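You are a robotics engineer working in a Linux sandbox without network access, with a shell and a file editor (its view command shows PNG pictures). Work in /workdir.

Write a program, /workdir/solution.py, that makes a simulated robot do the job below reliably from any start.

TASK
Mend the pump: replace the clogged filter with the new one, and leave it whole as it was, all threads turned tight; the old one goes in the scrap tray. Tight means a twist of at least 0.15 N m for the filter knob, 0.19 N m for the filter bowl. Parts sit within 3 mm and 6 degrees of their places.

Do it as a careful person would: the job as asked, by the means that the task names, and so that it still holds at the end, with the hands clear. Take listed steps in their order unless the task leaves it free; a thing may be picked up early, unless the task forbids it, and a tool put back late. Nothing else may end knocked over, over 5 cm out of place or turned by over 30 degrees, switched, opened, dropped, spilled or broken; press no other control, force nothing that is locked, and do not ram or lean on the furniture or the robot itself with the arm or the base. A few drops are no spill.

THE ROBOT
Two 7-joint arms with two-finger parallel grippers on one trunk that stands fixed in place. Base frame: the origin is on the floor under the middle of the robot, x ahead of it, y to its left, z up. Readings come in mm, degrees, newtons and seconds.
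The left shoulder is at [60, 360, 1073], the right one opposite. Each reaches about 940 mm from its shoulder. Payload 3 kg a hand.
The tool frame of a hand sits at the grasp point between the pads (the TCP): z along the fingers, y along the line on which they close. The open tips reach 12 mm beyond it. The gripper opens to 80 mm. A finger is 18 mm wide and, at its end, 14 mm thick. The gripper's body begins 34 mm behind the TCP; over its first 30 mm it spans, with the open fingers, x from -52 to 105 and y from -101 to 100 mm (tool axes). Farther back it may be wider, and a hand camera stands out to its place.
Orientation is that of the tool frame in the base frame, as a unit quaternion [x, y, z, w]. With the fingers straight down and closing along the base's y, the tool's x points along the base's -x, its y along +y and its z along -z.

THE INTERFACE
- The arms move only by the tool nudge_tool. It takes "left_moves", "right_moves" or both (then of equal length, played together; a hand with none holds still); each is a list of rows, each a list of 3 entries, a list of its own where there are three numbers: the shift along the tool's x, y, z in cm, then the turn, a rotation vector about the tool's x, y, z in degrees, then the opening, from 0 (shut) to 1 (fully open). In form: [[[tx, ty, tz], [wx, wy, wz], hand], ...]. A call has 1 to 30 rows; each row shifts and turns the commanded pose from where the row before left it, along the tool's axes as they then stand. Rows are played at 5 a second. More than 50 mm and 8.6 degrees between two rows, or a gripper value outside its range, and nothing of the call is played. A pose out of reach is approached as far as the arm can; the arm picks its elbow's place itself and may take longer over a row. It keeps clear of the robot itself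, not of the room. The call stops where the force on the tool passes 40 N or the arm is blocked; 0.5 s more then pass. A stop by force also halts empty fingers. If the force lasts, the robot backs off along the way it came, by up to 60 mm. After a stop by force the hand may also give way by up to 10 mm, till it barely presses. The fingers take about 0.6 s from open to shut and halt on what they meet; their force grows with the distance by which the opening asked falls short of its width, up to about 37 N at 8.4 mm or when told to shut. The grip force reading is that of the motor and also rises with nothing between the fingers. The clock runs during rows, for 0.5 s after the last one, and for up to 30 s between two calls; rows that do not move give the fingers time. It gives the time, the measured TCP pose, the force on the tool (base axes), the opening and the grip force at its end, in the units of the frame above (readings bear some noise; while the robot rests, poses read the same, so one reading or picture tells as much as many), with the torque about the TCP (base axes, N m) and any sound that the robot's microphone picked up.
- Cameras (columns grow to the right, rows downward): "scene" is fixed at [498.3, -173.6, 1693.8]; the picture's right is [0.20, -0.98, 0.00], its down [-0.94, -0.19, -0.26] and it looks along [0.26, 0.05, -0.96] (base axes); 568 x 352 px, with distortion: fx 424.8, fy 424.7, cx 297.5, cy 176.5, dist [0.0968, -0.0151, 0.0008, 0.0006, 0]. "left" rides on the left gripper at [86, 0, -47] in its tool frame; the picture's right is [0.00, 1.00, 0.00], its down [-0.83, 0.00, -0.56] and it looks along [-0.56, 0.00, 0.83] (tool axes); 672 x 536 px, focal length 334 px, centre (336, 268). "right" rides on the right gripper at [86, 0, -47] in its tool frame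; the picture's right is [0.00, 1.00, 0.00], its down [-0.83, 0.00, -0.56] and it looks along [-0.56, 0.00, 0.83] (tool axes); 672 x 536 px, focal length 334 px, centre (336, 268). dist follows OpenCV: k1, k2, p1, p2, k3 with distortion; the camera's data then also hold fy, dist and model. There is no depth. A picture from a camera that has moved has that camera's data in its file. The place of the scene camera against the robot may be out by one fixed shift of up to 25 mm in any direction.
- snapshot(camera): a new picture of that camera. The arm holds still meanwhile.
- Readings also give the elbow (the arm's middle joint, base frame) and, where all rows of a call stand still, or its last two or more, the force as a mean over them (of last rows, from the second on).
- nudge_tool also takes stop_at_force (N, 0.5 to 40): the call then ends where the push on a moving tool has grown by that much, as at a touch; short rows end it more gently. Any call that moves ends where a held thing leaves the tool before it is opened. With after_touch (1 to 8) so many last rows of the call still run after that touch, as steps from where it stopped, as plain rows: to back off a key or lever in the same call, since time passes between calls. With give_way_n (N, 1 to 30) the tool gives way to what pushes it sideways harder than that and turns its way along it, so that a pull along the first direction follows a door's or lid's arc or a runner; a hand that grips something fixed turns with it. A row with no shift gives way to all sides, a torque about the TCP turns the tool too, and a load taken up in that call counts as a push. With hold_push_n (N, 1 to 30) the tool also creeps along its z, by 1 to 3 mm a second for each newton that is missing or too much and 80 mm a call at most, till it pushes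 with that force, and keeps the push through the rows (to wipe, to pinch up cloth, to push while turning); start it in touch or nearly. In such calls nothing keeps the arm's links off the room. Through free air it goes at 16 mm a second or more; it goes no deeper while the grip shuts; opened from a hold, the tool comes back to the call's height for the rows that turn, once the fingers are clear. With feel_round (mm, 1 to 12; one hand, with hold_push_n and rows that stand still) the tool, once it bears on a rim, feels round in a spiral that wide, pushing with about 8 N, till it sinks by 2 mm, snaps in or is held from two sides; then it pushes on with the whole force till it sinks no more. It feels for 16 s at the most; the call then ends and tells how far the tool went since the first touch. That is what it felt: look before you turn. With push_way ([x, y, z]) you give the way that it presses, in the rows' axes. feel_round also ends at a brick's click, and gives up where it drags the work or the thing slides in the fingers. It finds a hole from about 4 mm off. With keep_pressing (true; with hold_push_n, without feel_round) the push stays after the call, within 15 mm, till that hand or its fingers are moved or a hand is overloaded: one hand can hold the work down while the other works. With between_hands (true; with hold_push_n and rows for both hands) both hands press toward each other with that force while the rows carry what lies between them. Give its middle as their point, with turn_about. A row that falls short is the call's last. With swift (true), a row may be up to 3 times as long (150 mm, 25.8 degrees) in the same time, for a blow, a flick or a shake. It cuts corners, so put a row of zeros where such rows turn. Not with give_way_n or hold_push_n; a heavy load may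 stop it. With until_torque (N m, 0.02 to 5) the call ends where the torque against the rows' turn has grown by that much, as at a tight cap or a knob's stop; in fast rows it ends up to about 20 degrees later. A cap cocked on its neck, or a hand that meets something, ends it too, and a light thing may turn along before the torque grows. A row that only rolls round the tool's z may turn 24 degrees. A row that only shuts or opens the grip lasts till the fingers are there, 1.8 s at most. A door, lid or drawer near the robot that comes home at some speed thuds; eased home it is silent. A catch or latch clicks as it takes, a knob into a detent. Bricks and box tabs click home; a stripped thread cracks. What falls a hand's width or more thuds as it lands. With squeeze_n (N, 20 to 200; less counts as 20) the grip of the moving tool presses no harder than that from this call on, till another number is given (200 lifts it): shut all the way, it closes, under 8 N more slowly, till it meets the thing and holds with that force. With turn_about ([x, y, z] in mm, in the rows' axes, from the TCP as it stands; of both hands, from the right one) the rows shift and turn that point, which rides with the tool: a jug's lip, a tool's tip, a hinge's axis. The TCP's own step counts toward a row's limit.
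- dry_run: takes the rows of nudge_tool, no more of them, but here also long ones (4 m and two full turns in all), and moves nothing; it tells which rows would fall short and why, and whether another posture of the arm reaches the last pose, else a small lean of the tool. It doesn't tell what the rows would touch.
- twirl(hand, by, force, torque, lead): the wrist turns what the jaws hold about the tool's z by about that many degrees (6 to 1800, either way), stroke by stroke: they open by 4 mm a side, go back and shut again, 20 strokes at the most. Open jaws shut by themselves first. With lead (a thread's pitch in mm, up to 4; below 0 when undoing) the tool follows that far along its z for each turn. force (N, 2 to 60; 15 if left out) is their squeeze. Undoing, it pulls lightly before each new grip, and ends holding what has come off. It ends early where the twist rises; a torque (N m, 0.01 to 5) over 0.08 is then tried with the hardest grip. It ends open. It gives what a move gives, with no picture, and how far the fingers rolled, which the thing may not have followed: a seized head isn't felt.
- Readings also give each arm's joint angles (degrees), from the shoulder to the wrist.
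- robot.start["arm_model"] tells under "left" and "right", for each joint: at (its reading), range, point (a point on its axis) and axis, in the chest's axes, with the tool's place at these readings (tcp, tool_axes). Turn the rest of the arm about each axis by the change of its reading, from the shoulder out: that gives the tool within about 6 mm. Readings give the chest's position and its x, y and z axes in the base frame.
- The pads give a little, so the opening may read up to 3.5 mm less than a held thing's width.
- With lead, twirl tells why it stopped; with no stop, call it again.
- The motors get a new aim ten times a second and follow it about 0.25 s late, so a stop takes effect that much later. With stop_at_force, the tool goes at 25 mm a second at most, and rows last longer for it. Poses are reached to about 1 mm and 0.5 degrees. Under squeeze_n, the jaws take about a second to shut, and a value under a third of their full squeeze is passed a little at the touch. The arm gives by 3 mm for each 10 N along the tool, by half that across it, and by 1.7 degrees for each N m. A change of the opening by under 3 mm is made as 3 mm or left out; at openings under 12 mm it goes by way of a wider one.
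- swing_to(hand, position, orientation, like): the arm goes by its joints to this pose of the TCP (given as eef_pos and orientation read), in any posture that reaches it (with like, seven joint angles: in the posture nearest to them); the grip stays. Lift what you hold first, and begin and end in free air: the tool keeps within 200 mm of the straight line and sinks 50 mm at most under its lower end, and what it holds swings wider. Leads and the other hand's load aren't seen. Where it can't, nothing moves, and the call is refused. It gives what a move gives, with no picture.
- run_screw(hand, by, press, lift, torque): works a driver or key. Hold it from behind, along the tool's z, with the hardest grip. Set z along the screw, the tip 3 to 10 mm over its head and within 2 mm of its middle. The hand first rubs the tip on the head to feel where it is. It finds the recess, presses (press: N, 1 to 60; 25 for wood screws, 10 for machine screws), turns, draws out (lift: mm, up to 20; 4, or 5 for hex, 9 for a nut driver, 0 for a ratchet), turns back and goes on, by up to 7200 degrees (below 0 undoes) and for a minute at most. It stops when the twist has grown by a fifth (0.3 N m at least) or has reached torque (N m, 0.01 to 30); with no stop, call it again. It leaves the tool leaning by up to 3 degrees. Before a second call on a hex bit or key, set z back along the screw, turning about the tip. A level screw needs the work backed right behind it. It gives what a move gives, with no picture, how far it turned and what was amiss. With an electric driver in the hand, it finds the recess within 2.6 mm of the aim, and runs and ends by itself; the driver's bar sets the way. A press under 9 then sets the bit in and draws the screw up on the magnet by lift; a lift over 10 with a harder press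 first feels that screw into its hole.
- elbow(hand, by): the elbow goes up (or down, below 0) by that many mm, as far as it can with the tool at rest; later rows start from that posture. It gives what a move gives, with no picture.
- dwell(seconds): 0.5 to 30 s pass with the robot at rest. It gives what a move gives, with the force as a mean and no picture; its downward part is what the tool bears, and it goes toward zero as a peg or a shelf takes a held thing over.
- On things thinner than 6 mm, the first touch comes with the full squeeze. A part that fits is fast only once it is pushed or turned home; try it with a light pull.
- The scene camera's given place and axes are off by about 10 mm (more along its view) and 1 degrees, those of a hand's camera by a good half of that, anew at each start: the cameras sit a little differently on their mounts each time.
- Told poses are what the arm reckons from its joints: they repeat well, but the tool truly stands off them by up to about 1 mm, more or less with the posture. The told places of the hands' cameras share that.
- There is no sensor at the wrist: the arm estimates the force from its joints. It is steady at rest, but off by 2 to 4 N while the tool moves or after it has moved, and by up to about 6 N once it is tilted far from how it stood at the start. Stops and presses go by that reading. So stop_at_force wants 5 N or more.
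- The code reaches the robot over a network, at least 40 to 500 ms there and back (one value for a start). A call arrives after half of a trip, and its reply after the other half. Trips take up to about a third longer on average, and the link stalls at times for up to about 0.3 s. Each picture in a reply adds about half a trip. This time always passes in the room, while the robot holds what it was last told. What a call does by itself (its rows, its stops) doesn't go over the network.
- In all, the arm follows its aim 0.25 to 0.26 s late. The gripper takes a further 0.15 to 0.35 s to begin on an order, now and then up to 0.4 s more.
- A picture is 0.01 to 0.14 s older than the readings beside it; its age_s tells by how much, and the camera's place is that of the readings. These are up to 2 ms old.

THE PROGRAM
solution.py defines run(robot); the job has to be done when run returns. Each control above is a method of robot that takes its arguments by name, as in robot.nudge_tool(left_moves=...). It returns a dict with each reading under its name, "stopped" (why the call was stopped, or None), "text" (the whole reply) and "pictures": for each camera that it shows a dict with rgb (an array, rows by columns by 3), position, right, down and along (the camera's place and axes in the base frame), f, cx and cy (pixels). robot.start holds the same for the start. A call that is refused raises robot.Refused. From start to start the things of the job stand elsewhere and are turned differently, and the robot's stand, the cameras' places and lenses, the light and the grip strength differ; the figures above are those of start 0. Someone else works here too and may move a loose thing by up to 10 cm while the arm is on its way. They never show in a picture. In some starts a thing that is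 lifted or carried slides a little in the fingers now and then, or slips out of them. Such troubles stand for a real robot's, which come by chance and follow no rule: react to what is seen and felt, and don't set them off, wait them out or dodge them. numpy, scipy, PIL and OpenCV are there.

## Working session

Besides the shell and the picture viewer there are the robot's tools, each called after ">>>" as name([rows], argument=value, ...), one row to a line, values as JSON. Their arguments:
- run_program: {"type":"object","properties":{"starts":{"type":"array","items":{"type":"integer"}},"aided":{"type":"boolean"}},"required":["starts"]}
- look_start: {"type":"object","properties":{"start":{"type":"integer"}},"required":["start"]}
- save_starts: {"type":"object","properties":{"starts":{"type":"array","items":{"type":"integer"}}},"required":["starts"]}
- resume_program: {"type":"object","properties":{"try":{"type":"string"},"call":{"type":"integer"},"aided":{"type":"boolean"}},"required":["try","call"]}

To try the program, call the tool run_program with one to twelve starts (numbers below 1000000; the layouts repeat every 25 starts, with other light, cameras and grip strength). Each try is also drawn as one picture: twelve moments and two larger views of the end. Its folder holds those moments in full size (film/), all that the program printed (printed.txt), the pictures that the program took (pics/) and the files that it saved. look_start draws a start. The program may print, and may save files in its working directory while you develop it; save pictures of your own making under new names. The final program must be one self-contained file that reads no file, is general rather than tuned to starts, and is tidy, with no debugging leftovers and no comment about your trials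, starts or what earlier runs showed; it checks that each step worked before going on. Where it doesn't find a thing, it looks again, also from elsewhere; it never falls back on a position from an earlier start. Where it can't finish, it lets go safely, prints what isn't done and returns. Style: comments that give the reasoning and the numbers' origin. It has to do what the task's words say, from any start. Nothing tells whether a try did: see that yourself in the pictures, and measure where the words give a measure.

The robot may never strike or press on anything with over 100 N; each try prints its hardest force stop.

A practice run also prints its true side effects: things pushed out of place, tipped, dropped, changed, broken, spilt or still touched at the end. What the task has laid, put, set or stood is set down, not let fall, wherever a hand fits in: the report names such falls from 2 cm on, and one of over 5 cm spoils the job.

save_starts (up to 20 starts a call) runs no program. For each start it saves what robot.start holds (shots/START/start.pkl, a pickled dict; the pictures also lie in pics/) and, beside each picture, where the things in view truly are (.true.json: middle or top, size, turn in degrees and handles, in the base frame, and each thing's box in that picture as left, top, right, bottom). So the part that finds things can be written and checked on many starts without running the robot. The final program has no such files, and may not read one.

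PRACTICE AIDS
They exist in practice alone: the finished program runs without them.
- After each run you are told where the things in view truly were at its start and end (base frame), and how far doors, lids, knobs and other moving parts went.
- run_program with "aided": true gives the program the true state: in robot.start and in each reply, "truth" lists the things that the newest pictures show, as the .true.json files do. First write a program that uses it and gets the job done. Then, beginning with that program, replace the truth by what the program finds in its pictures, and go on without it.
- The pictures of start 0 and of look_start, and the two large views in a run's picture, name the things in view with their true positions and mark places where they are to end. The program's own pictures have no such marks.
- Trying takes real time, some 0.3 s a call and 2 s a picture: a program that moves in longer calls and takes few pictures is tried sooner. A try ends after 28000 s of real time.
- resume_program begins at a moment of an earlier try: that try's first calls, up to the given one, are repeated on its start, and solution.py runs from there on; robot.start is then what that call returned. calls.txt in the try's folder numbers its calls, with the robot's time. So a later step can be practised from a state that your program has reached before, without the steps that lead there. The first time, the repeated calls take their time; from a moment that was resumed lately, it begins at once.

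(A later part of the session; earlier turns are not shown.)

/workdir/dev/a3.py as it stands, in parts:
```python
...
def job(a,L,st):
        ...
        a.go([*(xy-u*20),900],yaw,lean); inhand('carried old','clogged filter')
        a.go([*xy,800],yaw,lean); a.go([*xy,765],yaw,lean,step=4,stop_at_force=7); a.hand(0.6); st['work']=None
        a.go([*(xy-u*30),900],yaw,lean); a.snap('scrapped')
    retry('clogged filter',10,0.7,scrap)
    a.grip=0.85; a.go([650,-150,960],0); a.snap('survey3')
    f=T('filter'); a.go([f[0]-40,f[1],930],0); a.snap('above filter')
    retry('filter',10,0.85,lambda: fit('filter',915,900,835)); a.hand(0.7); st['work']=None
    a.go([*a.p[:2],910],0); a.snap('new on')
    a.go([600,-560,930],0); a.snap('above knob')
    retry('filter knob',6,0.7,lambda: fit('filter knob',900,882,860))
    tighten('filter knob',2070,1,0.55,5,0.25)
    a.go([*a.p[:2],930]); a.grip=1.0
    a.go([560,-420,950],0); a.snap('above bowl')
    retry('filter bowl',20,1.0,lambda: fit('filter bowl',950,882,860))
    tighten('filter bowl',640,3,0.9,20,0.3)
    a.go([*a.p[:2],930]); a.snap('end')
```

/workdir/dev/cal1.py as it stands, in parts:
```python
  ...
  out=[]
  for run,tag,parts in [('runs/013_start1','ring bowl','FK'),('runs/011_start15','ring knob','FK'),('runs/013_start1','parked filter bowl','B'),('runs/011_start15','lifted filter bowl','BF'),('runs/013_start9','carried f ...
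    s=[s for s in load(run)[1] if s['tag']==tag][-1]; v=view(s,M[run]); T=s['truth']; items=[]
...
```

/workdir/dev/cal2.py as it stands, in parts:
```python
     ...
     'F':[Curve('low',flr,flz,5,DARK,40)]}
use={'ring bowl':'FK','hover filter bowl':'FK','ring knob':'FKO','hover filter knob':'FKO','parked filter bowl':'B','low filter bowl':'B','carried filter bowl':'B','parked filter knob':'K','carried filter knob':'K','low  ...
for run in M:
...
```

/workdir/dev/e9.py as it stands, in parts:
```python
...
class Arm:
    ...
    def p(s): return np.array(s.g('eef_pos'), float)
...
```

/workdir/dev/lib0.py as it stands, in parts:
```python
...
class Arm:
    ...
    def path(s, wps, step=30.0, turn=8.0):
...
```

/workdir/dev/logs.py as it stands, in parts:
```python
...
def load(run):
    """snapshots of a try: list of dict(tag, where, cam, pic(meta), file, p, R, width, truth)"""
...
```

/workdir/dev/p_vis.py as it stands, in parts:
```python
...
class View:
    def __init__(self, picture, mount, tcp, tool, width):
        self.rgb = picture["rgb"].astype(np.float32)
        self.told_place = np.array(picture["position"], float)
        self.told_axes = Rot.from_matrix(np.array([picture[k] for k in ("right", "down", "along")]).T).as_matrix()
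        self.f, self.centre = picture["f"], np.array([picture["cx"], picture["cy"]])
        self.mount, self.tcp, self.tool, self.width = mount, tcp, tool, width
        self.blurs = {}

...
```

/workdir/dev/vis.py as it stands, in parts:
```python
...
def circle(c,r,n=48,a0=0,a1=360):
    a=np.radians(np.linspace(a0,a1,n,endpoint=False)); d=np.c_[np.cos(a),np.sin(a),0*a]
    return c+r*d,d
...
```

View /tmp/m.png

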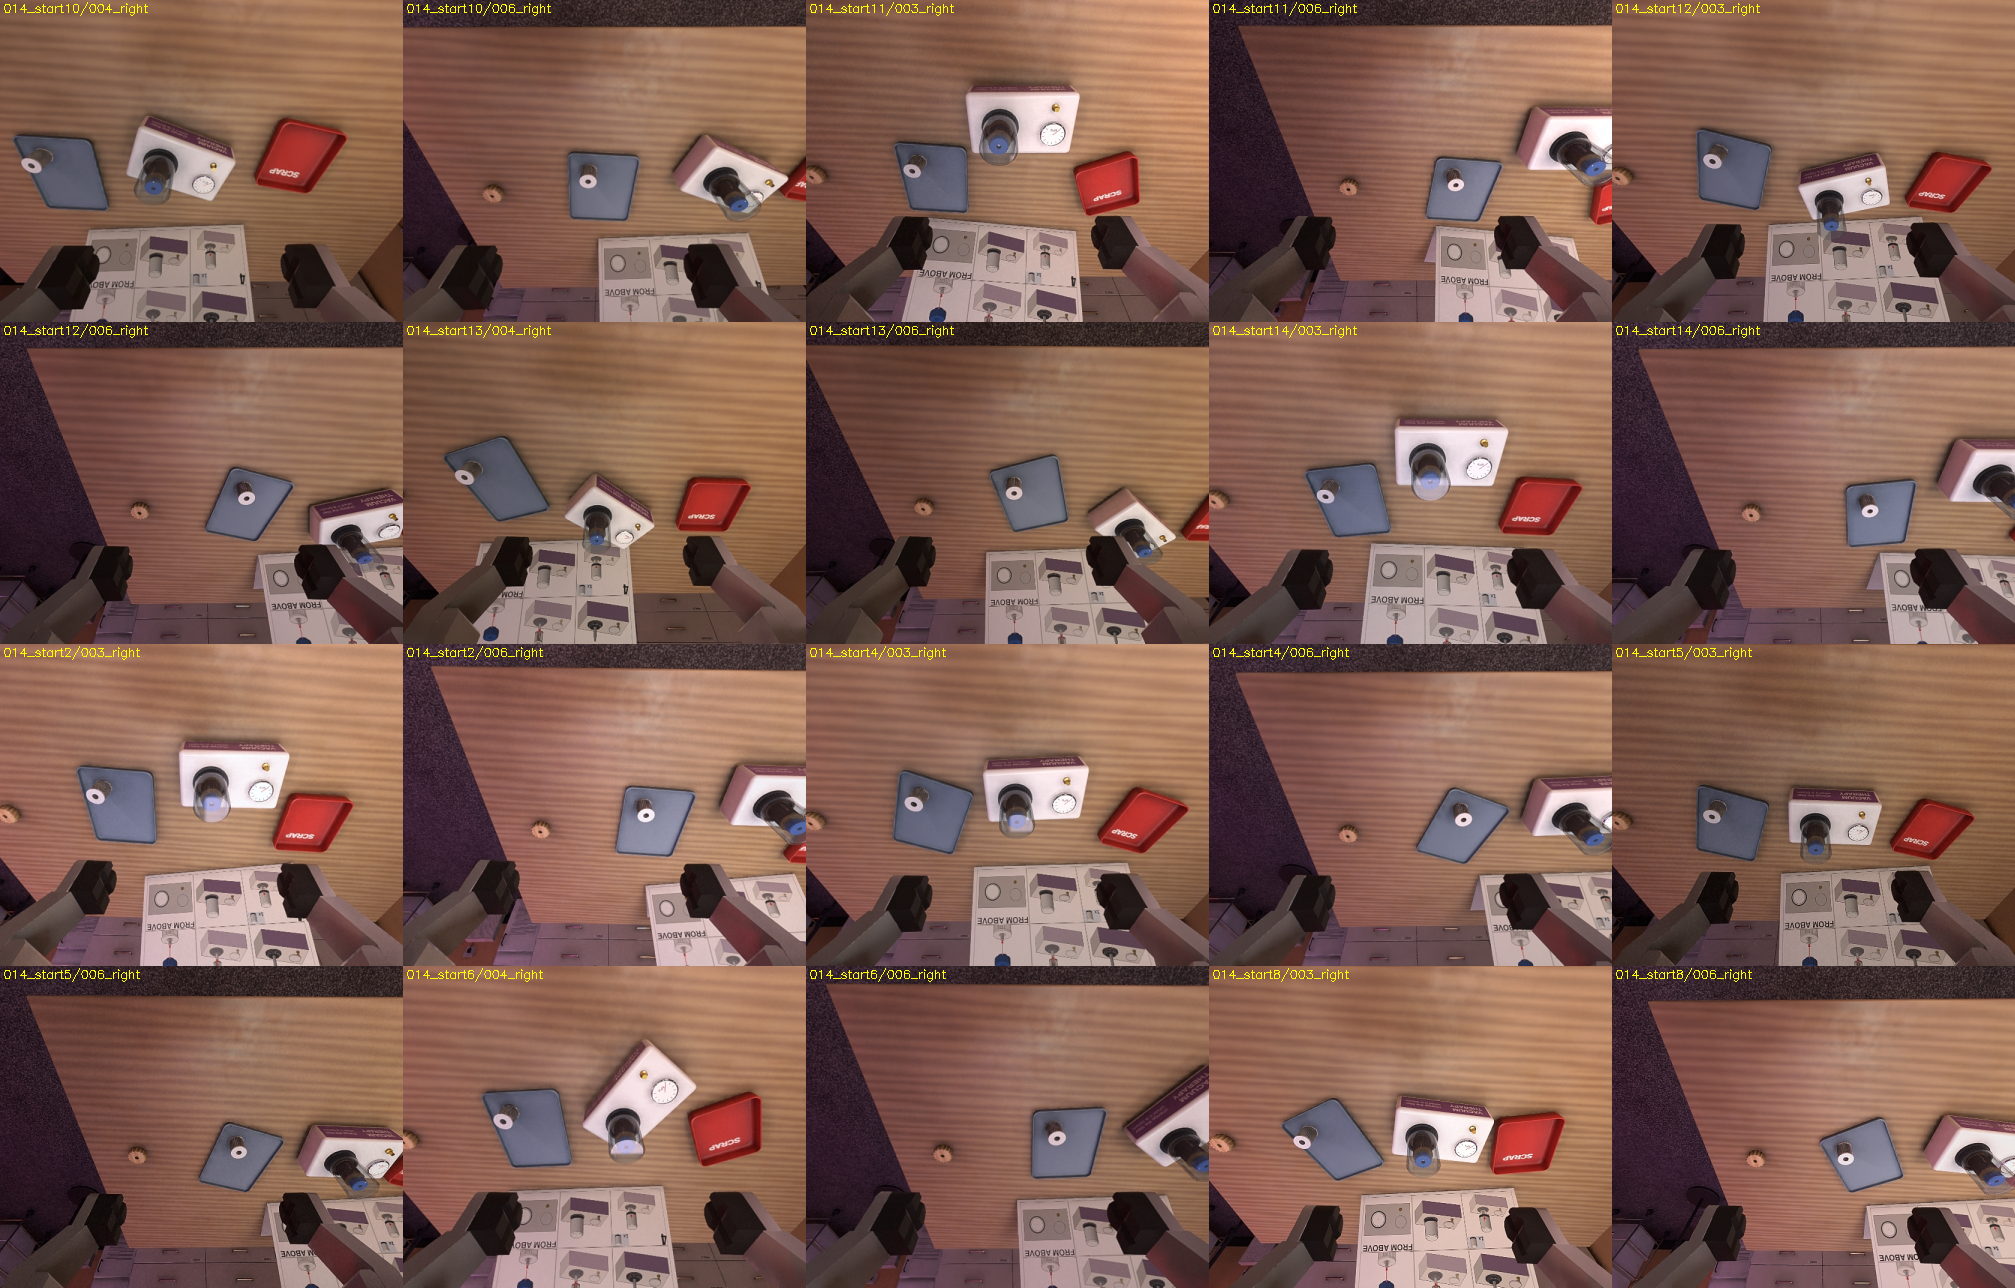

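```bash
cd /workdir; cat > dev/p1_head.py <<'E'
"""Change the filter of the vacuum pump.

Bowl off, knob off, clogged filter to the scrap tray, new filter on, knob on and tight,
bowl on and tight. The right hand does the work and its camera does the seeing.

Every part is round about one axis, so it is found by matching the outline that a few
circles would show, and a pose is just a middle and an axis. Each step begins by looking
where its part is. After a slip, or when something has been moved, it is simply run again.

Units: mm, degrees, N and N m, in the base frame unless a comment says otherwise.
"""
from collections import namedtuple

import cv2
import numpy as np
from scipy.optimize import least_squares
from scipy.spatial.transform import Rotation

UP = np.array([0.0, 0.0, 1.0])

Pose = namedtuple("Pose", "middle axis")
Curve = namedtuple("Curve", "kind radius low high key count")
Part = namedtuple("Part", "name shape radius height seat grip blueness symmetric pitch")

# ---------------------------------------------------------------- the things of the job

# A key weighs the step in red, green and blue from outside an edge to inside it.
DARK, PALE, BLUE, ANY = (-1 / 3,) * 3, (1 / 3,) * 3, (-1.0, 0.0, 0.6), (0.0,) * 3
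BLACK = (-1 / 8,) * 3  # black on white: only a very strong step counts in full


def outline(radius, low, high, key, arc, side):
    """A cylinder's outline, with so many sample points on each end's arc and on the sides."""
    return [Curve("low", radius, low, high, key, arc), Curve("high", radius, low, high, key, arc),
            Curve("side", radius, low, high, key, side)]


# Sizes are those of this pump's parts, heights counted from a part's middle.
KNOB_SHAPE = outline(13.43, -2.75, 7.0, BLUE, 24, 8) + [Curve("bore", 3.15, -7.5, 7.0, (0, 0, -1), 12)]
FILTER_SHAPE = outline(16.72, -20, 20, ANY, 24, 16) + [Curve("bore", 5.95, -20, 20, DARK, 16)]
PALE_CAP = [Curve("lip", 16.72, -20, 20, PALE, 16)]
BOWL_SHAPE = [Curve("low", 27.35, -37.6, -25.6, DARK, 40), Curve("high", 25.2, -37.6, -25.6, DARK, 24),
              Curve("side", 26.8, -25.6, 30.4, ANY, 20), Curve("high", 26.6, -27.6, 34.6, ANY, 24)]

KNOB = Part("knob", KNOB_SHAPE, 13.4, 15.0, 121.5, 7.5, (0.35, 3.0), False, 1.0)
NEW = Part("new filter", FILTER_SHAPE + PALE_CAP, 16.7, 40.0, 94.0, 10.0, (-0.6, 0.3), True, 0.0)
OLD = Part("clogged filter", FILTER_SHAPE, 16.7, 40.0, 94.0, 10.0, (-3.0, -0.6), True, 0.0)
BOWL = Part("bowl", BOWL_SHAPE, 27.3, 75.2, 103.6, 20.0, (-3.0, 3.0), False, 3.0)

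FLANGE = [Curve("low", 30.55, 62.2, 67.0, BLACK, 48)]


def raised(shape, by):
    return [c._replace(low=c.low + by, high=c.high + by) for c in shape]


WHOLE_STEM = FLANGE + raised(KNOB_SHAPE, KNOB.seat)

E
cat > dev/p2_vis.py <<'E'

# ---------------------------------------------------------------- geometry

def unit(v):
    v = np.asarray(v, float)
    return v / np.maximum(np.linalg.norm(v, axis=-1, keepdims=True), 1e-9)


def dot(a, b):
    return np.sum(a * b, axis=-1)


def turn(rotvec):
    return Rotation.from_rotvec(rotvec, degrees=True).as_matrix()


def angle(a, b):
    return np.degrees(np.arccos(np.clip(dot(unit(a), unit(b)), -1, 1)))


def apart(a, b):
    """Distance as seen from above."""
    return np.linalg.norm(np.asarray(a)[..., :2] - np.asarray(b)[..., :2], axis=-1)


def level(heading):
    return np.array([np.cos(np.radians(heading)), np.sin(np.radians(heading)), 0.0])


def grid(around, reach, spacing):
    """A level disc of points."""
    ticks = np.arange(-reach, reach + 0.01, spacing)
    points = np.stack(np.meshgrid(ticks, ticks, [0.0]), axis=-1).reshape(-1, 3)
    return around + points[np.linalg.norm(points, axis=1) <= reach]


def moved(pose, by):
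    """The pose(s) after a shift (by[:3]) and a turn about the middle (by[3:])."""
    return Pose(pose.middle + by[..., :3], turn(by[..., 3:]) @ pose.axis)


def play(shift, tilt=(0, 0, 0), frame=np.eye(3)):
    """How far a pose is likely to be off along and about the axes of a frame."""
    return np.kron(np.eye(2), frame) * np.r_[shift, tilt]


# ---------------------------------------------------------------- seeing

# A finger as two blocks, each by its corners: half width, distance from the pad's face, tool z.
FINGER = [[(10, -1, 13), (10, 15, 13), (10, -1, -11), (10, 18, -11)],
          [(10, 3, -10), (10, 20, 0), (13, 12, -45), (13, 38, -45)]]


class View:
    """One picture of a hand's camera. mount (a shift and a turn in the camera's axes) corrects
    the told place of the camera; all views share it, so that refining it improves them all."""

    def __init__(self, picture, mount, tcp, tool, width):
        self.rgb = picture["rgb"].astype(np.float32)
        self.told_eye = np.array(picture["position"], float)
        axes = np.array([picture[k] for k in ("right", "down", "along")]).T
        self.told_axes = Rotation.from_matrix(axes).as_matrix()
        self.focal, self.centre = picture["f"], np.array([picture["cx"], picture["cy"]])
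        self.mount, self.blurred = mount, {}
        self.unhidden = np.zeros(self.rgb.shape[:2], np.uint8)
        self.unhidden[4:-4, 4:-4] = 1
        for side in (-1, 1):
            for block in FINGER:
                corners = np.array([[s * x, side * (width / 2 + y), z] for x, y, z in block for s in (-1, 1)])
                hull = cv2.convexHull(self.project(tcp + corners @ tool.T).astype(np.int32))
                cv2.fillConvexPoly(self.unhidden, hull, 0)

    @property
    def eye(self):
        return self.told_eye + self.told_axes @ self.mount[:3]

    @property
    def axes(self):
        return self.told_axes @ turn(self.mount[3:])

    def project(self, points):
        q = (points - self.eye) @ self.axes
        return self.centre + self.focal * q[..., :2] / np.maximum(q[..., 2:], 1.0)

    def scale(self, points):
        """Pixels per mm at these points."""
        return self.focal / np.maximum((points - self.eye) @ self.axes[:, 2], 30.0)

    def shows(self, pixels):
        """Which pixels lie in the picture and not behind a finger."""
        rows, columns = self.unhidden.shape
        return self.unhidden[np.clip(pixels[..., 1], 0, rows - 1).astype(int),
                             np.clip(pixels[..., 0], 0, columns - 1).astype(int)] > 0

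    def colours(self, pixels, blur=0.8):
        blur = round(float(blur), 1)
        if blur not in self.blurred:
            self.blurred[blur] = cv2.GaussianBlur(self.rgb, (0, 0), blur)
        flat = pixels.reshape(-1, 2).astype(np.float32)
        block = np.pad(flat, ((0, -len(flat) % 1000), (0, 0))).reshape(-1, 1000, 2)  # remap wants an image
        found = cv2.remap(self.blurred[blur], block, None, cv2.INTER_LINEAR, borderMode=cv2.BORDER_REPLICATE)
        return found.reshape(-1, 3)[:len(flat)].reshape(*pixels.shape[:-1], 3)


def contour(shape, poses, eye):
    """Points on the edges that a shape shows to the eye, for one pose or many; with each the
    edge's direction, the direction out of the surface it bounds, and whether it is visible.

    low, high: the arc of that end which belongs to the outline; side: the two straight
    edges; lip: where the facing end meets the side; bore: the hole in the facing end."""
    middle, axis = np.broadcast_arrays(np.atleast_2d(poses.middle), np.atleast_2d(poses.axis))
    height = dot(eye - middle, axis)[:, None]
    across = eye - middle - height * axis
    away = np.linalg.norm(across, axis=1)[:, None]
    axis, toward = axis[:, None], unit(across + 1e-6)[:, None]
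    beside = np.cross(axis, toward)
    pieces = []
    for c in shape:
        t = (np.arange(c.count) + 0.5) / c.count * 2 - 1
        graze = np.arccos(np.minimum(c.radius / np.maximum(away, 1e-6), 1))
        near, far = graze * t, np.pi + (np.pi - graze) * t
        from_top = height > (c.low + c.high) / 2
        end, end_shown = np.where(from_top, c.high, c.low), (height > c.high + 3) | (height < c.low - 3)
        around, z, lean, shown = {
            "low": (np.where(height < c.low, far, near), c.low, -1, True),
            "high": (np.where(height > c.high, far, near), c.high, 1, True),
            "side": (graze * np.sign(t), c.low + abs(t) * (c.high - c.low), 0, away > 1.2 * c.radius),
            "lip": (near, end, np.where(from_top, -1, 1), end_shown),
            "bore": (np.pi * t, end, 0, end_shown),
        }[c.kind]
        around, z, lean, shown = (np.broadcast_to(a, near.shape)[..., None] for a in (around, z, lean, shown))
        radial = np.cos(around) * toward + np.sin(around) * beside
        along = np.broadcast_to(axis, radial.shape) if c.kind == "side" else np.cross(axis, radial)
        pieces.append((middle[:, None] + c.radius * radial + z * axis, along, radial + lean * axis, shown[..., 0]))
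    return [np.concatenate(same, axis=1) for same in zip(*pieces)]


def drawn(view, shape, poses):
    """The contour in a picture: points, their pixels, outward normals, visibility and keys."""
    points, along, outward, shown = contour(shape, poses, view.eye)
    pixels = view.project(points)
    normals = unit(view.project(points + 0.2 * along) - pixels)[..., ::-1] * [1, -1]
    normals *= np.sign(dot(normals, view.project(points + 0.2 * outward) - pixels))[..., None]
    keys = np.concatenate([np.tile(c.key, (c.count, 1)) for c in shape])
    return points, pixels, normals, shown & view.shows(pixels), keys


def contrast(inner, outer, keys):
    """The step in colour that a key asks for, as a share of the brightness there. The 25 grey
    levels added keep grain in dark places from counting as edges."""
    step = np.where(keys.any(-1), dot(inner - outer, keys), np.sqrt(np.mean((inner - outer) ** 2, axis=-1)))
    return step / ((inner + outer).mean(-1) / 2 + 25)


def match(view, shape, poses, slack):
    """For many poses, how well the picture bears them out (1 at best), forgiving slack mm."""
    points, pixels, normals, shown, keys = drawn(view, shape, poses)
    gap = 1 + slack * view.scale(points)[..., None]
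    inner, outer = (view.colours(pixels + s * gap * normals, np.median(gap) / 2) for s in (-1, 1))
    votes = np.clip(contrast(inner, outer, keys) / 0.25, -0.5, 1) * shown
    return votes.sum(1) / np.maximum(shown.sum(1), 0.7 * len(keys))


def edges(view, shape, pose, reach):
    """For each visible contour point, the strongest fitting edge within reach pixels of it:
    the point, the edge's place (to a fraction of a pixel), its normal and its weight."""
    points, pixels, normals, shown, keys = drawn(view, shape, pose)
    points, pixels, normals, keys = points[shown], pixels[shown], normals[shown], keys[shown[0]]
    if not len(points):
        return points, pixels, normals, np.zeros(0)
    offsets = np.arange(-reach - 1.5, reach + 1.6, 0.5)
    line = pixels[:, None] + offsets[:, None] * normals[:, None]
    profile = sum(view.colours(line + k * normals[:, None, ::-1] * [1, -1]) for k in (-1, 0, 1)) / 3
    rise, offsets = contrast(profile[:, :-4], profile[:, 4:], keys[:, None]), offsets[3:-3]
    peaks = np.where((rise[:, 1:-1] >= rise[:, :-2]) & (rise[:, 1:-1] > rise[:, 2:]), rise[:, 1:-1], 0)
    each, best = np.arange(len(points)), (peaks * np.exp(-0.5 * (offsets / reach) ** 2)).argmax(1)
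    a, b, c = (rise[each, best + k] for k in range(3))
    offset = offsets[best] + 0.25 * np.clip((a - c) / np.minimum(a - 2 * b + c, -1e-6), -1, 1)
    return points, pixels + offset[:, None] * normals, normals, np.clip((peaks[each, best] - 0.03) / 0.08, 0, 1)


def support(view, shape, pose):
    """The share of a contour that has a clear edge right on it (within 1.2 px or 0.7 mm)."""
    points, found, normals, weight = edges(view, shape, pose, 3)
    close = abs(dot(view.project(points) - found, normals)) < max(1.2, 0.7 * view.scale(pose.middle))
    return np.sum(weight * close) / max(len(points), 0.7 * sum(c.count for c in shape))


def fit(views, shape, pose, leeway, mount_play=np.zeros(6)):
    """Lay the contour on the edges in all views by least squares. The pose may move as far as
    its leeway makes likely; given a mount_play, the camera's mount is refined with it."""
    mount, free = views[0].mount, np.flatnonzero(mount_play)
    x = np.r_[np.zeros(6), mount[free] / mount_play[free]]

    def misses(x, seen, at):
        mount[free] = x[6:] * mount_play[free]
        by = leeway @ x[:6]
        out = []
        for view, (points, found, normals, weight) in zip(views, seen):
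            points = pose.middle + by[:3] + (points - pose.middle - at[:3]) @ turn(at[3:]) @ turn(by[3:]).T
            off = dot(view.project(points) - found, normals)
            out.append(weight * off / (1 + off ** 2) ** 0.25)  # stray edges count less than squared
        return np.concatenate(out + [x])

    for reach in (5, 3, 2.5):
        at = leeway @ x[:6]
        seen = [edges(view, shape, moved(pose, at), reach) for view in views]
        x = least_squares(misses, x, args=(seen, at), method="lm", max_nfev=150).x
        mount[free] = x[6:] * mount_play[free]
    return moved(pose, leeway @ x[:6])


def settle(view, shape, pose, leeway):
    """From a rough pose to the exact one: ever narrower clouds of guesses, then the fit."""
    cloud = np.random.default_rng(0).uniform(-1, 1, (400, 6)) @ leeway.T
    by = np.zeros(6)
    for width in (2.0, 1.0, 0.5):
        guesses = by + width * cloud
        by = guesses[match(view, shape, moved(pose, guesses), 0.2 * width * abs(leeway[:3]).max()).argmax()]
    return fit([view], shape, moved(pose, by), leeway)


def hunt(view, shape, lies, reach, tilt=(0, 0, 0), rise=0.5, count=4):
    """Search level discs of that reach round the poses in lies. Gives the most promising
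    places, each settled, as (support, pose) with the best first."""
    spacing = max(c.radius for c in shape) / 4
    sparse = [c._replace(count=c.count // 4) for c in shape]
    scored = []
    for lie in lies:
        middles = grid(lie.middle, reach, spacing)
        middles = middles[view.shows(view.project(middles))]
        for some in np.array_split(middles, len(middles) // 5000 + 1) if len(middles) else []:
            scores = match(view, sparse, Pose(some, lie.axis), 0.6 * spacing)
            some = some[np.argsort(-scores)[:40]]
            scores = match(view, shape, Pose(some, lie.axis), 0.5 * spacing)
            scored += [(score, Pose(middle, lie.axis)) for score, middle in zip(scores, some)]
    chosen = []
    for _, pose in sorted(scored, key=lambda s: -s[0]):
        if all(np.linalg.norm(pose.middle - p.middle) > 2 * spacing or angle(pose.axis, p.axis) > 40 for p in chosen):
            chosen.append(pose)
            if len(chosen) == count:
                break
    poses = [settle(view, shape, pose, play((spacing / 2, spacing / 2, rise), tilt)) for pose in chosen]
    return sorted(((support(view, shape, pose), pose) for pose in poses), key=lambda s: -s[0])


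def blueness(colours):
    """log(blue / red): hardly changed by shade, and it sets the parts apart from each other."""
    return np.log((colours[..., 2] + 6) / (colours[..., 0] + 6))

E
cat > dev/mk.sh <<'E'
#!/bin/sh
cd /workdir
cat dev/p1_head.py dev/p2_vis.py > dev/V.py
[ -f dev/p4_job.py ] && cat dev/p1_head.py dev/p2_vis.py dev/p3_arm.py dev/p4_job.py > dev/full.py
exit 0
E
chmod +x dev/mk.sh; dev/mk.sh
cat > dev/t1.py <<'E'
import sys,time,glob; sys.path.insert(0,'/workdir/dev')
from V import *; from logs import *
def view(s,m): return View(dict(s['pic'],rgb=rgb(s)),m,s['p'],s['R'],s['width'])
if __name__=='__main__':
  for run in sorted(glob.glob('runs/014*')):
    S=load(run)[1]; s=S[0]; m=np.zeros(6); v=view(s,m); t=time.time()
    T=np.array(s['truth']['filter knob']['centre'])-[0,0,121.5]
    r=hunt(v,WHOLE_STEM,[Pose(np.array([700,-190,z]),UP) for z in range(640,860,25)],330,rise=12,count=4)
    print(run,round(time.time()-t,1),[(round(q,2),np.round(p.middle-T).tolist()) for q,p in r])
E
python dev/t1.py
```

```text
runs/014_start10 0.9 [(np.float64(1.0), [-2.0, -6.0, 9.0]), (np.float64(1.0), [-1.0, -7.0, 9.0]), (np.float64(0.99), [-1.0, -7.0, 8.0]), (np.float64(0.39), [77.0, -39.0, -77.0])]
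runs/014_start11 0.8 [(np.float64(0.97), [-4.0, 0.0, -7.0]), (np.float64(0.97), [-4.0, 0.0, -7.0]), (np.float64(0.97), [-4.0, 0.0, -7.0]), (np.float64(0.48), [56.0, -11.0, -111.0])]
runs/014_start12 0.8 [(np.float64(1.0), [-1.0, 5.0, -6.0]), (np.float64(1.0), [-2.0, 5.0, -4.0]), (np.float64(1.0), [-4.0, 5.0, -3.0]), (np.float64(1.0), [1.0, 5.0, -8.0])]
runs/014_start13 0.8 [(np.float64(1.0), [-1.0, -1.0, -15.0]), (np.float64(1.0), [-3.0, -0.0, -13.0]), (np.float64(1.0), [0.0, -1.0, -16.0]), (np.float64(1.0), [-5.0, -0.0, -11.0])]
runs/014_start14 0.8 [(np.float64(0.94), [-4.0, 5.0, 2.0]), (np.float64(0.94), [-4.0, 5.0, 2.0]), (np.float64(0.94), [-4.0, 5.0, 2.0]), (np.float64(0.32), [-89.0, -10.0, 106.0])]
runs/014_start2 0.8 [(np.float64(0.95), [-6.0, -0.0, -4.0]), (np.float64(0.95), [-6.0, -0.0, -3.0]), (np.float64(0.95), [-6.0, -0.0, -4.0]), (np.float64(0.34), [187.0, 196.0, -41.0])]
runs/014_start4 0.8 [(np.float64(0.97), [-3.0, 3.0, -1.0]), (np.float64(0.97), [-3.0, 3.0, -0.0]), (np.float64(0.97), [-3.0, 3.0, -1.0]), (np.float64(0.97), [-3.0, 3.0, -1.0])]
runs/014_start5 0.8 [(np.float64(1.0), [4.0, -2.0, -6.0]), (np.float64(1.0), [5.0, -2.0, -7.0]), (np.float64(1.0), [4.0, -2.0, -5.0]), (np.float64(0.99), [6.0, -2.0, -8.0])]
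runs/014_start6 0.8 [(np.float64(0.82), [-11.0, 2.0, 3.0]), (np.float64(0.82), [-10.0, 2.0, 1.0]), (np.float64(0.36), [-115.0, -15.0, 104.0]), (np.float64(0.34), [295.0, 32.0, 70.0])]
runs/014_start8 0.8 [(np.float64(1.0), [4.0, 9.0, 2.0]), (np.float64(0.98), [5.0, 9.0, 1.0]), (np.float64(0.97), [5.0, 9.0, 1.0]), (np.float64(0.48), [103.0, 13.0, -98.0])]
```

```bash
cd /workdir; cat > dev/t2.py <<'E'
import sys,time,glob,pickle; sys.path.insert(0,'/workdir/dev')
from t1 import *
np.set_printoptions(suppress=True,precision=2,linewidth=200)
MP=np.array([5,5,5,.5,.5,.5])
def calib(run,far=('survey','far bowl')):
    log,S=load(run); m=np.zeros(6)
    ring=[s for s in S if s['tag']=='ring bowl']
    if '014' not in run: ring=[[s for s in S if s['tag']=='hover filter bowl'][0]]+ring
    T=np.array(ring[0]['truth']['filter knob']['centre'])-[0,0,121.5]; T[2]=740
    z=[r['right_eef_pos'][2] for n,k,r in log if r.get('stopped') and 'right_eef_pos' in r]
    z=z[-1]-12.1-141.2 if '014' in run else 740
    vs=[view(s,m) for s in ring]
    res=[hunt(v,WHOLE_STEM,[Pose(T+[3,-2,dz],UP) for dz in (-8,8)],25,rise=8,count=1)[0] for v in vs]
    A=np.vstack([np.hstack([np.eye(3)[:,:2],-v.told_axes]) for v in vs]); b=np.concatenate([p.middle-[0,0,z] for q,p in res])
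    x=np.linalg.lstsq(A,b,rcond=None)[0]; m[:3]=x[2:]; pose=Pose(np.r_[x[:2],z],UP)
    pose=fit(vs,WHOLE_STEM,pose,play((2,2,.1)),MP); m1=m.copy()
    vs+=[view(s,m) for s in S if s['tag'] in far]
    pose=fit(vs,WHOLE_STEM,pose,play((2,2,.1)),MP)
    return S,m,m1,pose,T,res,vs
if __name__=='__main__':
  M={}
  M0=pickle.load(open('dev/mounts.pkl','rb'))
  for run in sorted(glob.glob('runs/014*'))+list(M0):
    S,m,m1,pose,T,res,vs=calib(run); M[run]=m
    print(run[5:],np.array([q for q,p in res]),m1,m,pose.middle-T,np.array([support(v,WHOLE_STEM,pose) for v in vs]))
    if run in M0: print('    ref',M0[run])
    o=[]
    for s in S:
        if s['tag'] in('survey','survey2','above filter','hover filter') and s['cam']=='right' and 'filter' in s['truth']:
            F=np.array(s['truth']['filter']['centre']); r=hunt(view(s,m),NEW.shape,[Pose(np.array([740,-400,pose.middle[2]+22]),UP)],300,rise=2,count=5)
            oth=[q for q,p in r if apart(p.middle,F)>15]
            o.append(f"{r[0][0]:.2f}/{max(oth+[0]):.2f} {np.round(r[0][1].middle-F,1)}")
    print('    ',' | '.join(o))
  pickle.dump(M,open('dev/mounts2.pkl','wb'))
E
python dev/t2.py
```

```text
014_start10 [0.78 0.84 0.86 0.83] [4.94 0.03 9.9  0.44 0.23 0.12] [5.27 0.1  9.85 0.46 0.1  0.31] [ 0.05 -0.23  0.71] [0.81 0.84 0.86 0.82 1.   0.94]
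     0.76/0.47 [ 1.2 -1.4  0.7] | 0.74/0.55 [ 0.9 -1.7 -0.3] | 0.90/0.32 [-0.7 -0.5  4.4] | 0.89/0.27 [ 0.2 -0.4  2.1]
014_start11 [0.84 0.94 0.94 0.9 ] [-2.11  8.98 -2.51  0.34  0.09  0.15] [-2.45  9.54 -2.12  0.54  0.21  0.14] [-1.35 -0.6  -0.2 ] [0.86 0.87 0.93 0.9  0.97 0.91]
     0.67/0.67 [-59.8 177.4   3.9] | 0.66/0.53 [ 2.7  1.9 -4.6] | 0.92/0.35 [-0.8 -0.9  0.8] | 0.88/0.28 [-0.8 -0.9  1.2]
014_start12 [0.68 0.91 0.95 0.83] [-6.13  4.34 -0.19 -0.12  0.27  0.27] [-5.91  4.38 -0.23 -0.11  0.18  0.31] [-0.26 -0.61  0.2 ] [0.67 0.91 0.94 0.87 1.   0.87]
     0.76/0.45 [ 2.  -2.5 -2.3] | 0.74/0.40 [ 3.9  2.4 -5.4] | 0.93/0.38 [-1.8  0.8  3.1] | 0.88/0.29 [-1.3  0.8  0.9]
014_start13 [0.77 0.85 0.87 0.84] [-2.11  5.52 -6.9  -0.76  0.32  0.07] [-2.11  5.35 -7.16 -0.83  0.32 -0.03] [ 0.43 -0.05  0.49] [0.78 0.87 0.9  0.91 1.   0.95]
     0.71/0.47 [ 1.4 -2.8 -1. ] | 0.82/0.49 [ 0.4 -1.4  1.1] | 0.90/0.40 [-0.2 -0.7  2.2] | 0.86/0.35 [ 0.3 -0.6  1.2]
014_start14 [0.79 0.9  0.9  0.9 ] [-3.93  6.21  6.63  0.67  0.03 -0.01] [-3.55  6.17  6.55  0.65 -0.14  0.27] [0.52 0.57 0.1 ] [0.79 0.9  0.9  0.85 0.94 0.9 ]
     0.70/0.51 [ 6.7 -4.6 -7.3] | 0.76/0.54 [ 7.2  2.5 -6.9] | 0.92/0.28 [-0.4  0.4  2.6] | 0.85/0.25 [0.1 0.6 1.4]
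014_start2 [0.9  0.91 0.92 0.84] [ 3.3   6.82 -0.69 -0.14 -0.51 -0.38] [ 2.74  6.74 -0.79 -0.17 -0.28 -0.69] [-0.18  0.69  0.4 ] [0.92 0.92 0.92 0.85 0.95 0.93]
     0.72/0.45 [ 2.9 -4.2 -6.5] | 0.76/0.39 [-0.3  0.   0.3] | 0.89/0.37 [-2.   0.8  4. ] | 0.85/0.32 [-1.4  1.   1.9]
014_start4 [0.81 0.91 0.85 0.84] [-3.5   1.83  2.04  0.06  0.39  0.3 ] [-3.36  1.48  1.71 -0.08  0.34  0.38] [-0.73  1.99 -0.8 ] [0.83 0.89 0.87 0.86 0.97 0.95]
     0.80/0.46 [ 3.6 -1.1 -6. ] | 0.78/0.39 [ 5.2  3.6 -6.2] | 0.86/0.33 [-0.5  2.2  1.5] | 0.87/0.29 [-0.6  1.9  0.3]
014_start5 [0.77 0.87 0.86 0.86] [-1.08  0.86 -5.84 -0.    0.39  0.37] [-1.22  1.08 -5.78  0.07  0.44  0.16] [ 0.07 -0.47  0.3 ] [0.78 0.88 0.88 0.84 1.   0.93]
     0.75/0.56 [ 1.1 -0.9 -0.7] | 0.77/0.75 [-0.9 -0.7  1.3] | 0.90/0.36 [-0.8  0.2  2.8] | 0.85/0.30 [-0.7  0.7  1.4]
014_start6 [0.79 0.85 0.93 0.87] [-4.09  7.38 11.11  0.14  0.15  0.32] [-4.95  6.84 10.57 -0.11  0.52 -0.17] [-0.52  0.15 -0.3 ] [0.79 0.86 0.93 0.86 0.82 0.87]
     0.79/0.38 [ 0.3 -0.8  0. ] | 0.83/0.48 [ 1.1  0.9 -3.2] | 0.90/0.34 [-1.8 -0.4  2.7] | 0.84/0.27 [-1.3 -0.1  0.9]
014_start8 [0.68 0.9  0.92 0.86] [-5.49 -2.8  -0.07  0.23 -0.45 -0.31] [-5.6  -3.1  -0.38  0.11 -0.41 -0.43] [-0.21  1.2   0.1 ] [0.73 0.93 0.86 0.9  1.   0.89]
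     0.70/0.48 [ 2.5 -0.5 -1.5] | 0.73/0.50 [0.5 0.8 1.2] | 0.90/0.38 [0.3 1.1 1.6] | 0.83/0.31 [0.2 1.1 1. ]
011_start3 [0.81 0.87 0.82 0.89] [2.43 1.84 1.76 0.05 0.08 0.02] [ 2.27  2.68  2.26  0.36  0.14 -0.06] [0.01 1.2  0.  ] [0.77 0.84 0.81 0.87 1.  ]
    ref [ 2.21  1.22  2.97 -0.   -0.01  0.02]
     0.71/0.41 [ 2.1 -1.3 -3.8] | 0.67/0.40 [ 5.8  1.7 -6.2] | 0.81/0.39 [-0.9  1.   1.8] | 0.86/0.31 [-0.8  0.7  1.5]
011_start15 [0.78 0.83 0.8  0.88] [ 0.5  10.51  5.61 -0.03 -0.12 -0.03] [ 0.57 10.89  5.86  0.12 -0.16  0.08] [ 0.09  0.53 -0.  ] [0.79 0.79 0.77 0.84 0.95]
    ref [ 0.38 10.78  7.47  0.07 -0.17  0.09]
     0.70/0.62 [ 1.9 -3.8 -2.6] | 0.64/0.55 [ 2.  -1.6 -1.9] | 0.68/0.33 [-0.4 -0.1  1.6] | 0.85/0.28 [-0.7  0.4  1.2] | 0.80/0.26 [-0.6  0.6  1.8]
013_start1 [0.79 0.87 0.86 0.86] [-0.88 -3.39 -6.93  0.35  0.41  0.28] [-0.44 -3.53 -7.06  0.3   0.26  0.49] [ 0.52 -0.74 -0.  ] [0.63 0.91 0.85 0.8  1.  ]
    ref [ 0.78 -4.81 -6.55 -0.01  0.19  0.81]
     0.75/0.53 [ 3.7 -3.2 -2.4] | 0.76/0.54 [ 1.4 -1.2 -2.8] | 0.78/0.38 [ 0.1 -1.4  1.7] | 0.86/0.28 [-0.4 -0.9  1.6]
013_start9 [0.86 0.92 0.87 0.83] [ 3.71  6.28 -1.66 -0.23  0.26  0.11] [ 3.23  6.19 -1.76 -0.26  0.45 -0.15] [ 0.15 -0.47 -0.01] [0.88 0.92 0.91 0.83 1.  ]
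    ref [ 3.42  6.26 -0.73 -0.25  0.49 -0.07]
     0.67/0.48 [ 5.  -5.5 -6.4] | 0.78/0.41 [-1.1 -0.4  0.6] | 0.86/0.32 [-0.9 -0.4  2. ] | 0.88/0.36 [-1.  -0.6  1.3]
```

```bash
cd /workdir; cat > dev/cal3.py <<'E'
import sys,time,glob,pickle; sys.path.insert(0,'/workdir/dev')
from t1 import *
from scipy.sparse import lil_matrix
np.set_printoptions(suppress=True,precision=2,linewidth=200)
M=pickle.load(open('dev/mounts2.pkl','rb'))
C=dict(kr=13.43,ksr=13.43,klo=-2.75,khi=7.0,kb=3.15,kbz=7.0,fr=16.72,flo=-20,fhr=16.72,fhi=20,fsr=16.72,flr=16.72,fb=5.95,br=27.35,blo=-37.6,bhr=25.2,bhi=-25.6,gr=26.8,gtr=26.6,gtz=34.6,sr=30.55,sz=62.2)
names=list(C); c0=np.array(list(C.values()),float); NC=len(c0)
def shapes(c):
    g=dict(zip(names,c)); globals().update(g)
    F=[Curve('low',fr,flo,20,ANY,24),Curve('high',fhr,-20,fhi,ANY,24),Curve('side',fsr,-17,17,ANY,16),Curve('bore',fb,-20,fhi,DARK,16)]
    return {'K':[Curve('low',kr,klo,khi,BLUE,24),Curve('high',kr,klo,khi,BLUE,24),Curve('side',ksr,klo,khi,BLUE,8),Curve('bore',kb,-7.5,kbz,(0,0,-1),12)],
     'N':F+[Curve('lip',flr,-20,fhi,PALE,16)],'O':F[:2],
     'B':[Curve('low',br,blo,-25.6,DARK,40),Curve('high',bhr,-37.6,bhi,DARK,24),Curve('side',gr,-25.6,30.4,ANY,20),Curve('high',gtr,-27.6,gtz,ANY,24)],
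     'F':[Curve('low',sr,sz,67,BLACK,48)]}
use={'ring bowl':'Fk','far bowl':'Fk','hover filter bowl':'Fk','ring knob':'Fk','hover filter knob':'Fk','parked filter bowl':'B','low filter bowl':'b','carried filter bowl':'b','parked filter knob':'K','carried filter knob':'h','low filter knob':'h','hover filter':'N','above filter':'N','new on':'Fn','carried new':'H','carried filter':'H','above bowl':'B','survey':'FkN','survey2':'N','above knob':'K'}
obs=[]; objs={}; runs=list(M); sig=[]
for ri,run in enumerate(runs):
    log,S=load(run); m=M[run].copy(); M[run]=m
    z=[r['right_eef_pos'][2] for n,k,r in log if r.get('stopped') and 'right_eef_pos' in r]
    zt=z[-1]-12.1-141.2 if '014' in run else 740
    for s in S:
        if s['cam']!='right' or s['tag'] not in use: continue
        v=view(s,m); T=s['truth']; ps=use[s['tag']]; it=[]
        if s['tag']=='hover filter knob' and T['filter knob']['centre'][2]<800: ps='K'
        if s['tag']=='hover filter bowl' and T['filter bowl']['centre'][2]<800: ps='B'
        for p in ps:
            if p in 'Fkn':
                n=[k for k in('clogged filter','filter') if k in T and abs(T[k]['centre'][2]-834)<1]
                if not n: continue
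                P=np.r_[T[n[0]]['centre'][:2],zt]; off={'F':0,'k':121.5,'n':94}[p]; sg=[.8,.8,.2 if '014' in run else .6]; sh=p.upper()
            else:
                n={'K':'filter knob','B':'filter bowl','N':'filter','b':'filter bowl','h':'filter knob','H':'filter'}[p]; sh={'b':'B','h':'K','H':'N'}.get(p,p)
                if n not in T or T[n]['tilt']>1: continue
                P=np.array(T[n]['centre']); off=0; sg=[.8,.8,.6]
                if p=='K': P[2]=747.5
                if p=='B': P[2]=777.6
            key=(ri,tuple(P))
            if key not in objs: objs[key]=len(objs); sig.append(sg)
            it.append((sh,P+UP*off,objs[key]))
        if it: obs.append((ri,v,it,s['tag']))
sig=np.array(sig); NO=len(objs); NV=len(obs); print(NO,NV)
def unpack(x): return x[:NC],x[NC:NC+6*len(runs)].reshape(-1,6),x[NC+6*len(runs):][:3*NO].reshape(-1,3),x[-3*NV:].reshape(-1,3)
x=np.r_[c0,np.ravel([M[r] for r in runs]),np.zeros(3*NO+3*NV)]
for W in (5,3,2.5):
    c,ms,do,dv=unpack(x); sh=shapes(c); E=[]
    for i,(ri,v,it,tag) in enumerate(obs):
        e=[]
        for p,f,k in it:
            pose=Pose(f+do[k]+dv[i],UP); e.append(edges(v,sh[p],pose,W)+(drawn(v,sh[p],pose)[3],))
        E.append(e)
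    def fun(x,rows=None):
        c,ms,do,dv=unpack(x); sh=shapes(c); r=[]
        for ri,run in enumerate(runs): M[run][:]=ms[ri]
        for i,(ri,v,it,tag) in enumerate(obs):
            for (p,f,k),(P,q,n,w,idx) in zip(it,E[i]):
                o=dot(v.project(contour(sh[p],Pose(f+do[k]+dv[i],UP),v.eye)[0][idx])-q,n); r.append(w*o/(1+o*o)**.25)
                if rows is not None: rows+=[(ri,k,i)]*len(w)
        return np.concatenate(r+[(c-c0)/3,(ms/[5,5,5,.5,.5,.5]).ravel(),(do/sig).ravel()*2,dv.ravel()/0.25*2])
    rows=[]; n=len(fun(x,rows)); rows=np.array(rows); J=lil_matrix((n,len(x))); a=np.arange(len(rows)); J[:len(rows),:NC]=1
    for k in range(6): J[a,NC+6*rows[:,0]+k]=1
    for k in range(3): J[a,NC+6*len(runs)+3*rows[:,1]+k]=1; J[a,len(x)-3*NV+3*rows[:,2]+k]=1
    J[len(rows)+np.arange(len(x)),np.arange(len(x))]=1
    r=least_squares(fun,x,jac_sparsity=J.tocsr(),max_nfev=8,x_scale='jac',tr_options=dict(atol=1e-10,btol=1e-10,maxiter=1500)); x=r.x; fun(x)
    c,ms,do,dv=unpack(x); print(W,np.median(abs(r.fun)).round(3),dict(zip(names,np.round(c,2).tolist())),do.std(0),do.mean(0),dv.std(0))
print(ms); pickle.dump(M,open('dev/mounts3.pkl','wb'))
E
time python dev/cal3.py
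```

```text
60 186
5 0.233 {'kr': 13.47, 'ksr': 13.7, 'klo': -3.09, 'khi': 6.12, 'kb': 3.02, 'kbz': 7.27, 'fr': 16.63, 'flo': -19.16, 'fhr': 17.04, 'fhi': 19.53, 'fsr': 16.39, 'flr': 17.37, 'fb': 5.68, 'br': 27.34, 'blo': -36.74, 'bhr': 24.0, 'bhi': -25.39, 'gr': 26.62, 'gtr': 26.6, 'gtz': 33.97, 'sr': 30.38, 'sz': 62.25} [0.5  0.66 0.19] [ 0.07 -0.02 -0.  ] [0.1  0.09 0.05]
3 0.225 {'kr': 13.49, 'ksr': 13.69, 'klo': -3.14, 'khi': 6.03, 'kb': 3.11, 'kbz': 7.17, 'fr': 16.88, 'flo': -18.77, 'fhr': 17.05, 'fhi': 19.46, 'fsr': 16.45, 'flr': 17.36, 'fb': 5.74, 'br': 27.4, 'blo': -36.83, 'bhr': 23.81, 'bhi': -25.38, 'gr': 26.66, 'gtr': 26.55, 'gtz': 34.0, 'sr': 30.38, 'sz': 62.16} [0.53 0.69 0.18] [ 0.08 -0.02  0.  ] [0.1  0.1  0.05]
2.5 0.219 {'kr': 13.49, 'ksr': 13.69, 'klo': -3.17, 'khi': 6.01, 'kb': 3.11, 'kbz': 7.15, 'fr': 16.96, 'flo': -18.77, 'fhr': 17.05, 'fhi': 19.44, 'fsr': 16.48, 'flr': 17.35, 'fb': 5.74, 'br': 27.41, 'blo': -36.85, 'bhr': 23.79, 'bhi': -25.36, 'gr': 26.67, 'gtr': 26.55, 'gtz': 33.99, 'sr': 30.39, 'sz': 62.13} [0.53 0.69 0.18] [ 0.08 -0.02  0.  ] [0.1  0.1  0.05]
[[ 5.04 -0.64 11.04  0.33  0.16  0.36]
 [-2.16  8.78 -1.03  0.41  0.12  0.27]
 [-6.21  4.    1.02 -0.14  0.27  0.45]
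 [-2.3   4.87 -5.96 -0.88  0.38 -0.01]
 [-3.8   5.62  7.71  0.59 -0.06  0.25]
 [ 2.43  6.19  0.4  -0.25 -0.19 -0.87]
 [-3.4   1.11  2.71 -0.13  0.33  0.33]
 [-1.59  0.65 -4.56  0.02  0.54  0.18]
 [-4.91  6.33 11.61 -0.18  0.5   0.05]
 [-5.63 -3.45  0.84  0.08 -0.41 -0.4 ]
 [ 2.29  1.97  3.35  0.24  0.1  -0.12]
 [ 0.29 11.09  7.29  0.25 -0.08 -0.03]
 [-0.25 -4.14 -5.99  0.14  0.29  0.71]
 [ 3.21  6.06 -0.45 -0.28  0.46 -0.05]]
real	1m34.712s
user	1m40.766s
sys	0m1.662s
```

```bash
cd /workdir; python - <<'E'
import re
s=open('dev/p1_head.py').read()
a=s.index('def outline('); b=s.index('KNOB = Part(')
s=s[:a]+'''# Sizes are those of this pump's parts as the camera sees them; heights count from a part's middle.
KNOB_SHAPE = [Curve("low", 13.5, -3.2, 6.0, BLUE, 24), Curve("high", 13.5, -3.2, 6.0, BLUE, 24),
              Curve("side", 13.7, -3.2, 6.0, BLUE, 8), Curve("bore", 3.1, -7.5, 7.2, (0, 0, -1), 12)]
FILTER_SHAPE = [Curve("low", 17.0, -19.0, 19.4, ANY, 24), Curve("high", 17.0, -19.0, 19.4, ANY, 24),
                Curve("side", 16.5, -17.0, 17.0, ANY, 16), Curve("bore", 5.75, -19.4, 19.4, DARK, 16)]
PALE_CAP = [Curve("lip", 17.3, -19.4, 19.4, PALE, 16)]
BOWL_SHAPE = [Curve("low", 27.4, -36.9, -25.4, DARK, 40), Curve("high", 23.8, -36.9, -25.4, DARK, 24),
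              Curve("side", 26.7, -25.4, 30.0, ANY, 20), Curve("high", 26.6, -25.4, 34.0, ANY, 24)]

'''+s[b:]
s=s.replace('Curve("low", 30.55, 62.2, 67.0, BLACK, 48)','Curve("low", 30.4, 62.1, 67.0, BLACK, 48)')
open('dev/p1_head.py','w').write(s)
E
dev/mk.sh; cat > dev/show.py <<'E'
import sys,pickle; sys.path.insert(0,'/workdir/dev')
from t1 import *
def draw(v,items,half=(240,280),z=2):
    im=np.ascontiguousarray((255*(v.rgb/255)**0.7).astype(np.uint8)[:,:,::-1])
    im=cv2.resize(im,None,fx=z,fy=z,interpolation=cv2.INTER_CUBIC); us=[]
    for shape,pose in items:
        P,q,n,w=edges(v,shape,pose,3); u=v.project(P); us.append(u)
        for a,b,ww in zip(u,q,w):
            cv2.circle(im,tuple(np.round((a+.5)*z-.5).astype(int)),1,(0,255,0),-1)
            if ww>0.3: cv2.circle(im,tuple(np.round((b+.5)*z-.5).astype(int)),1,(0,0,255),-1)
    us=np.vstack(us+[np.zeros((0,2))]); us=us if len(us) else np.array([[336,268.]]); c=((us.min(0)+us.max(0))*z/2).astype(int); im=cv2.copyMakeBorder(im,600,600,600,600,0); c+=600
    return im[c[1]-half[1]:c[1]+half[1],c[0]-half[0]:c[0]+half[0]].copy()
def sheet(ims,cols,f='/tmp/m.png'):
    while len(ims)%cols: ims.append(np.zeros_like(ims[0]))
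    cv2.imwrite(f,np.vstack([np.hstack(ims[i:i+cols]) for i in range(0,len(ims),cols)]))
if __name__=='__main__':
    M=pickle.load(open('dev/mounts3.pkl','rb')); out=[]
    for run,tag in [('runs/013_start9','carried filter bowl'),('runs/013_start1','low filter bowl'),('runs/013_start1','parked filter bowl'),('runs/011_start15','parked filter bowl')]:
        s=[s for s in load(run)[1] if s['tag']==tag][-1]; v=view(s,M[run]); T=np.array(s['truth']['filter bowl']['centre'])
        p=settle(v,BOWL.shape,Pose(T,UP),play((2,2,2),(2,2,0))); print(np.round(p.middle-T,1),angle(p.axis,UP),support(v,BOWL.shape,p))
        out.append(draw(v,[(BOWL.shape,p)],(250,330)))
    sheet(out,4)
E
python dev/show.py
```

```text
[-3.3 -1.1  2.2] 5.461025846219963 0.8450249807504867
[ 0.3 -1.1  0.2] 0.6894407105551464 0.8239247801903742
[-0.9 -1.  -0.1] 0.17075387284136875 0.9383749544760279
[-0.5 -0.5  0.3] 0.2596723620976302 0.8651838745117476
```

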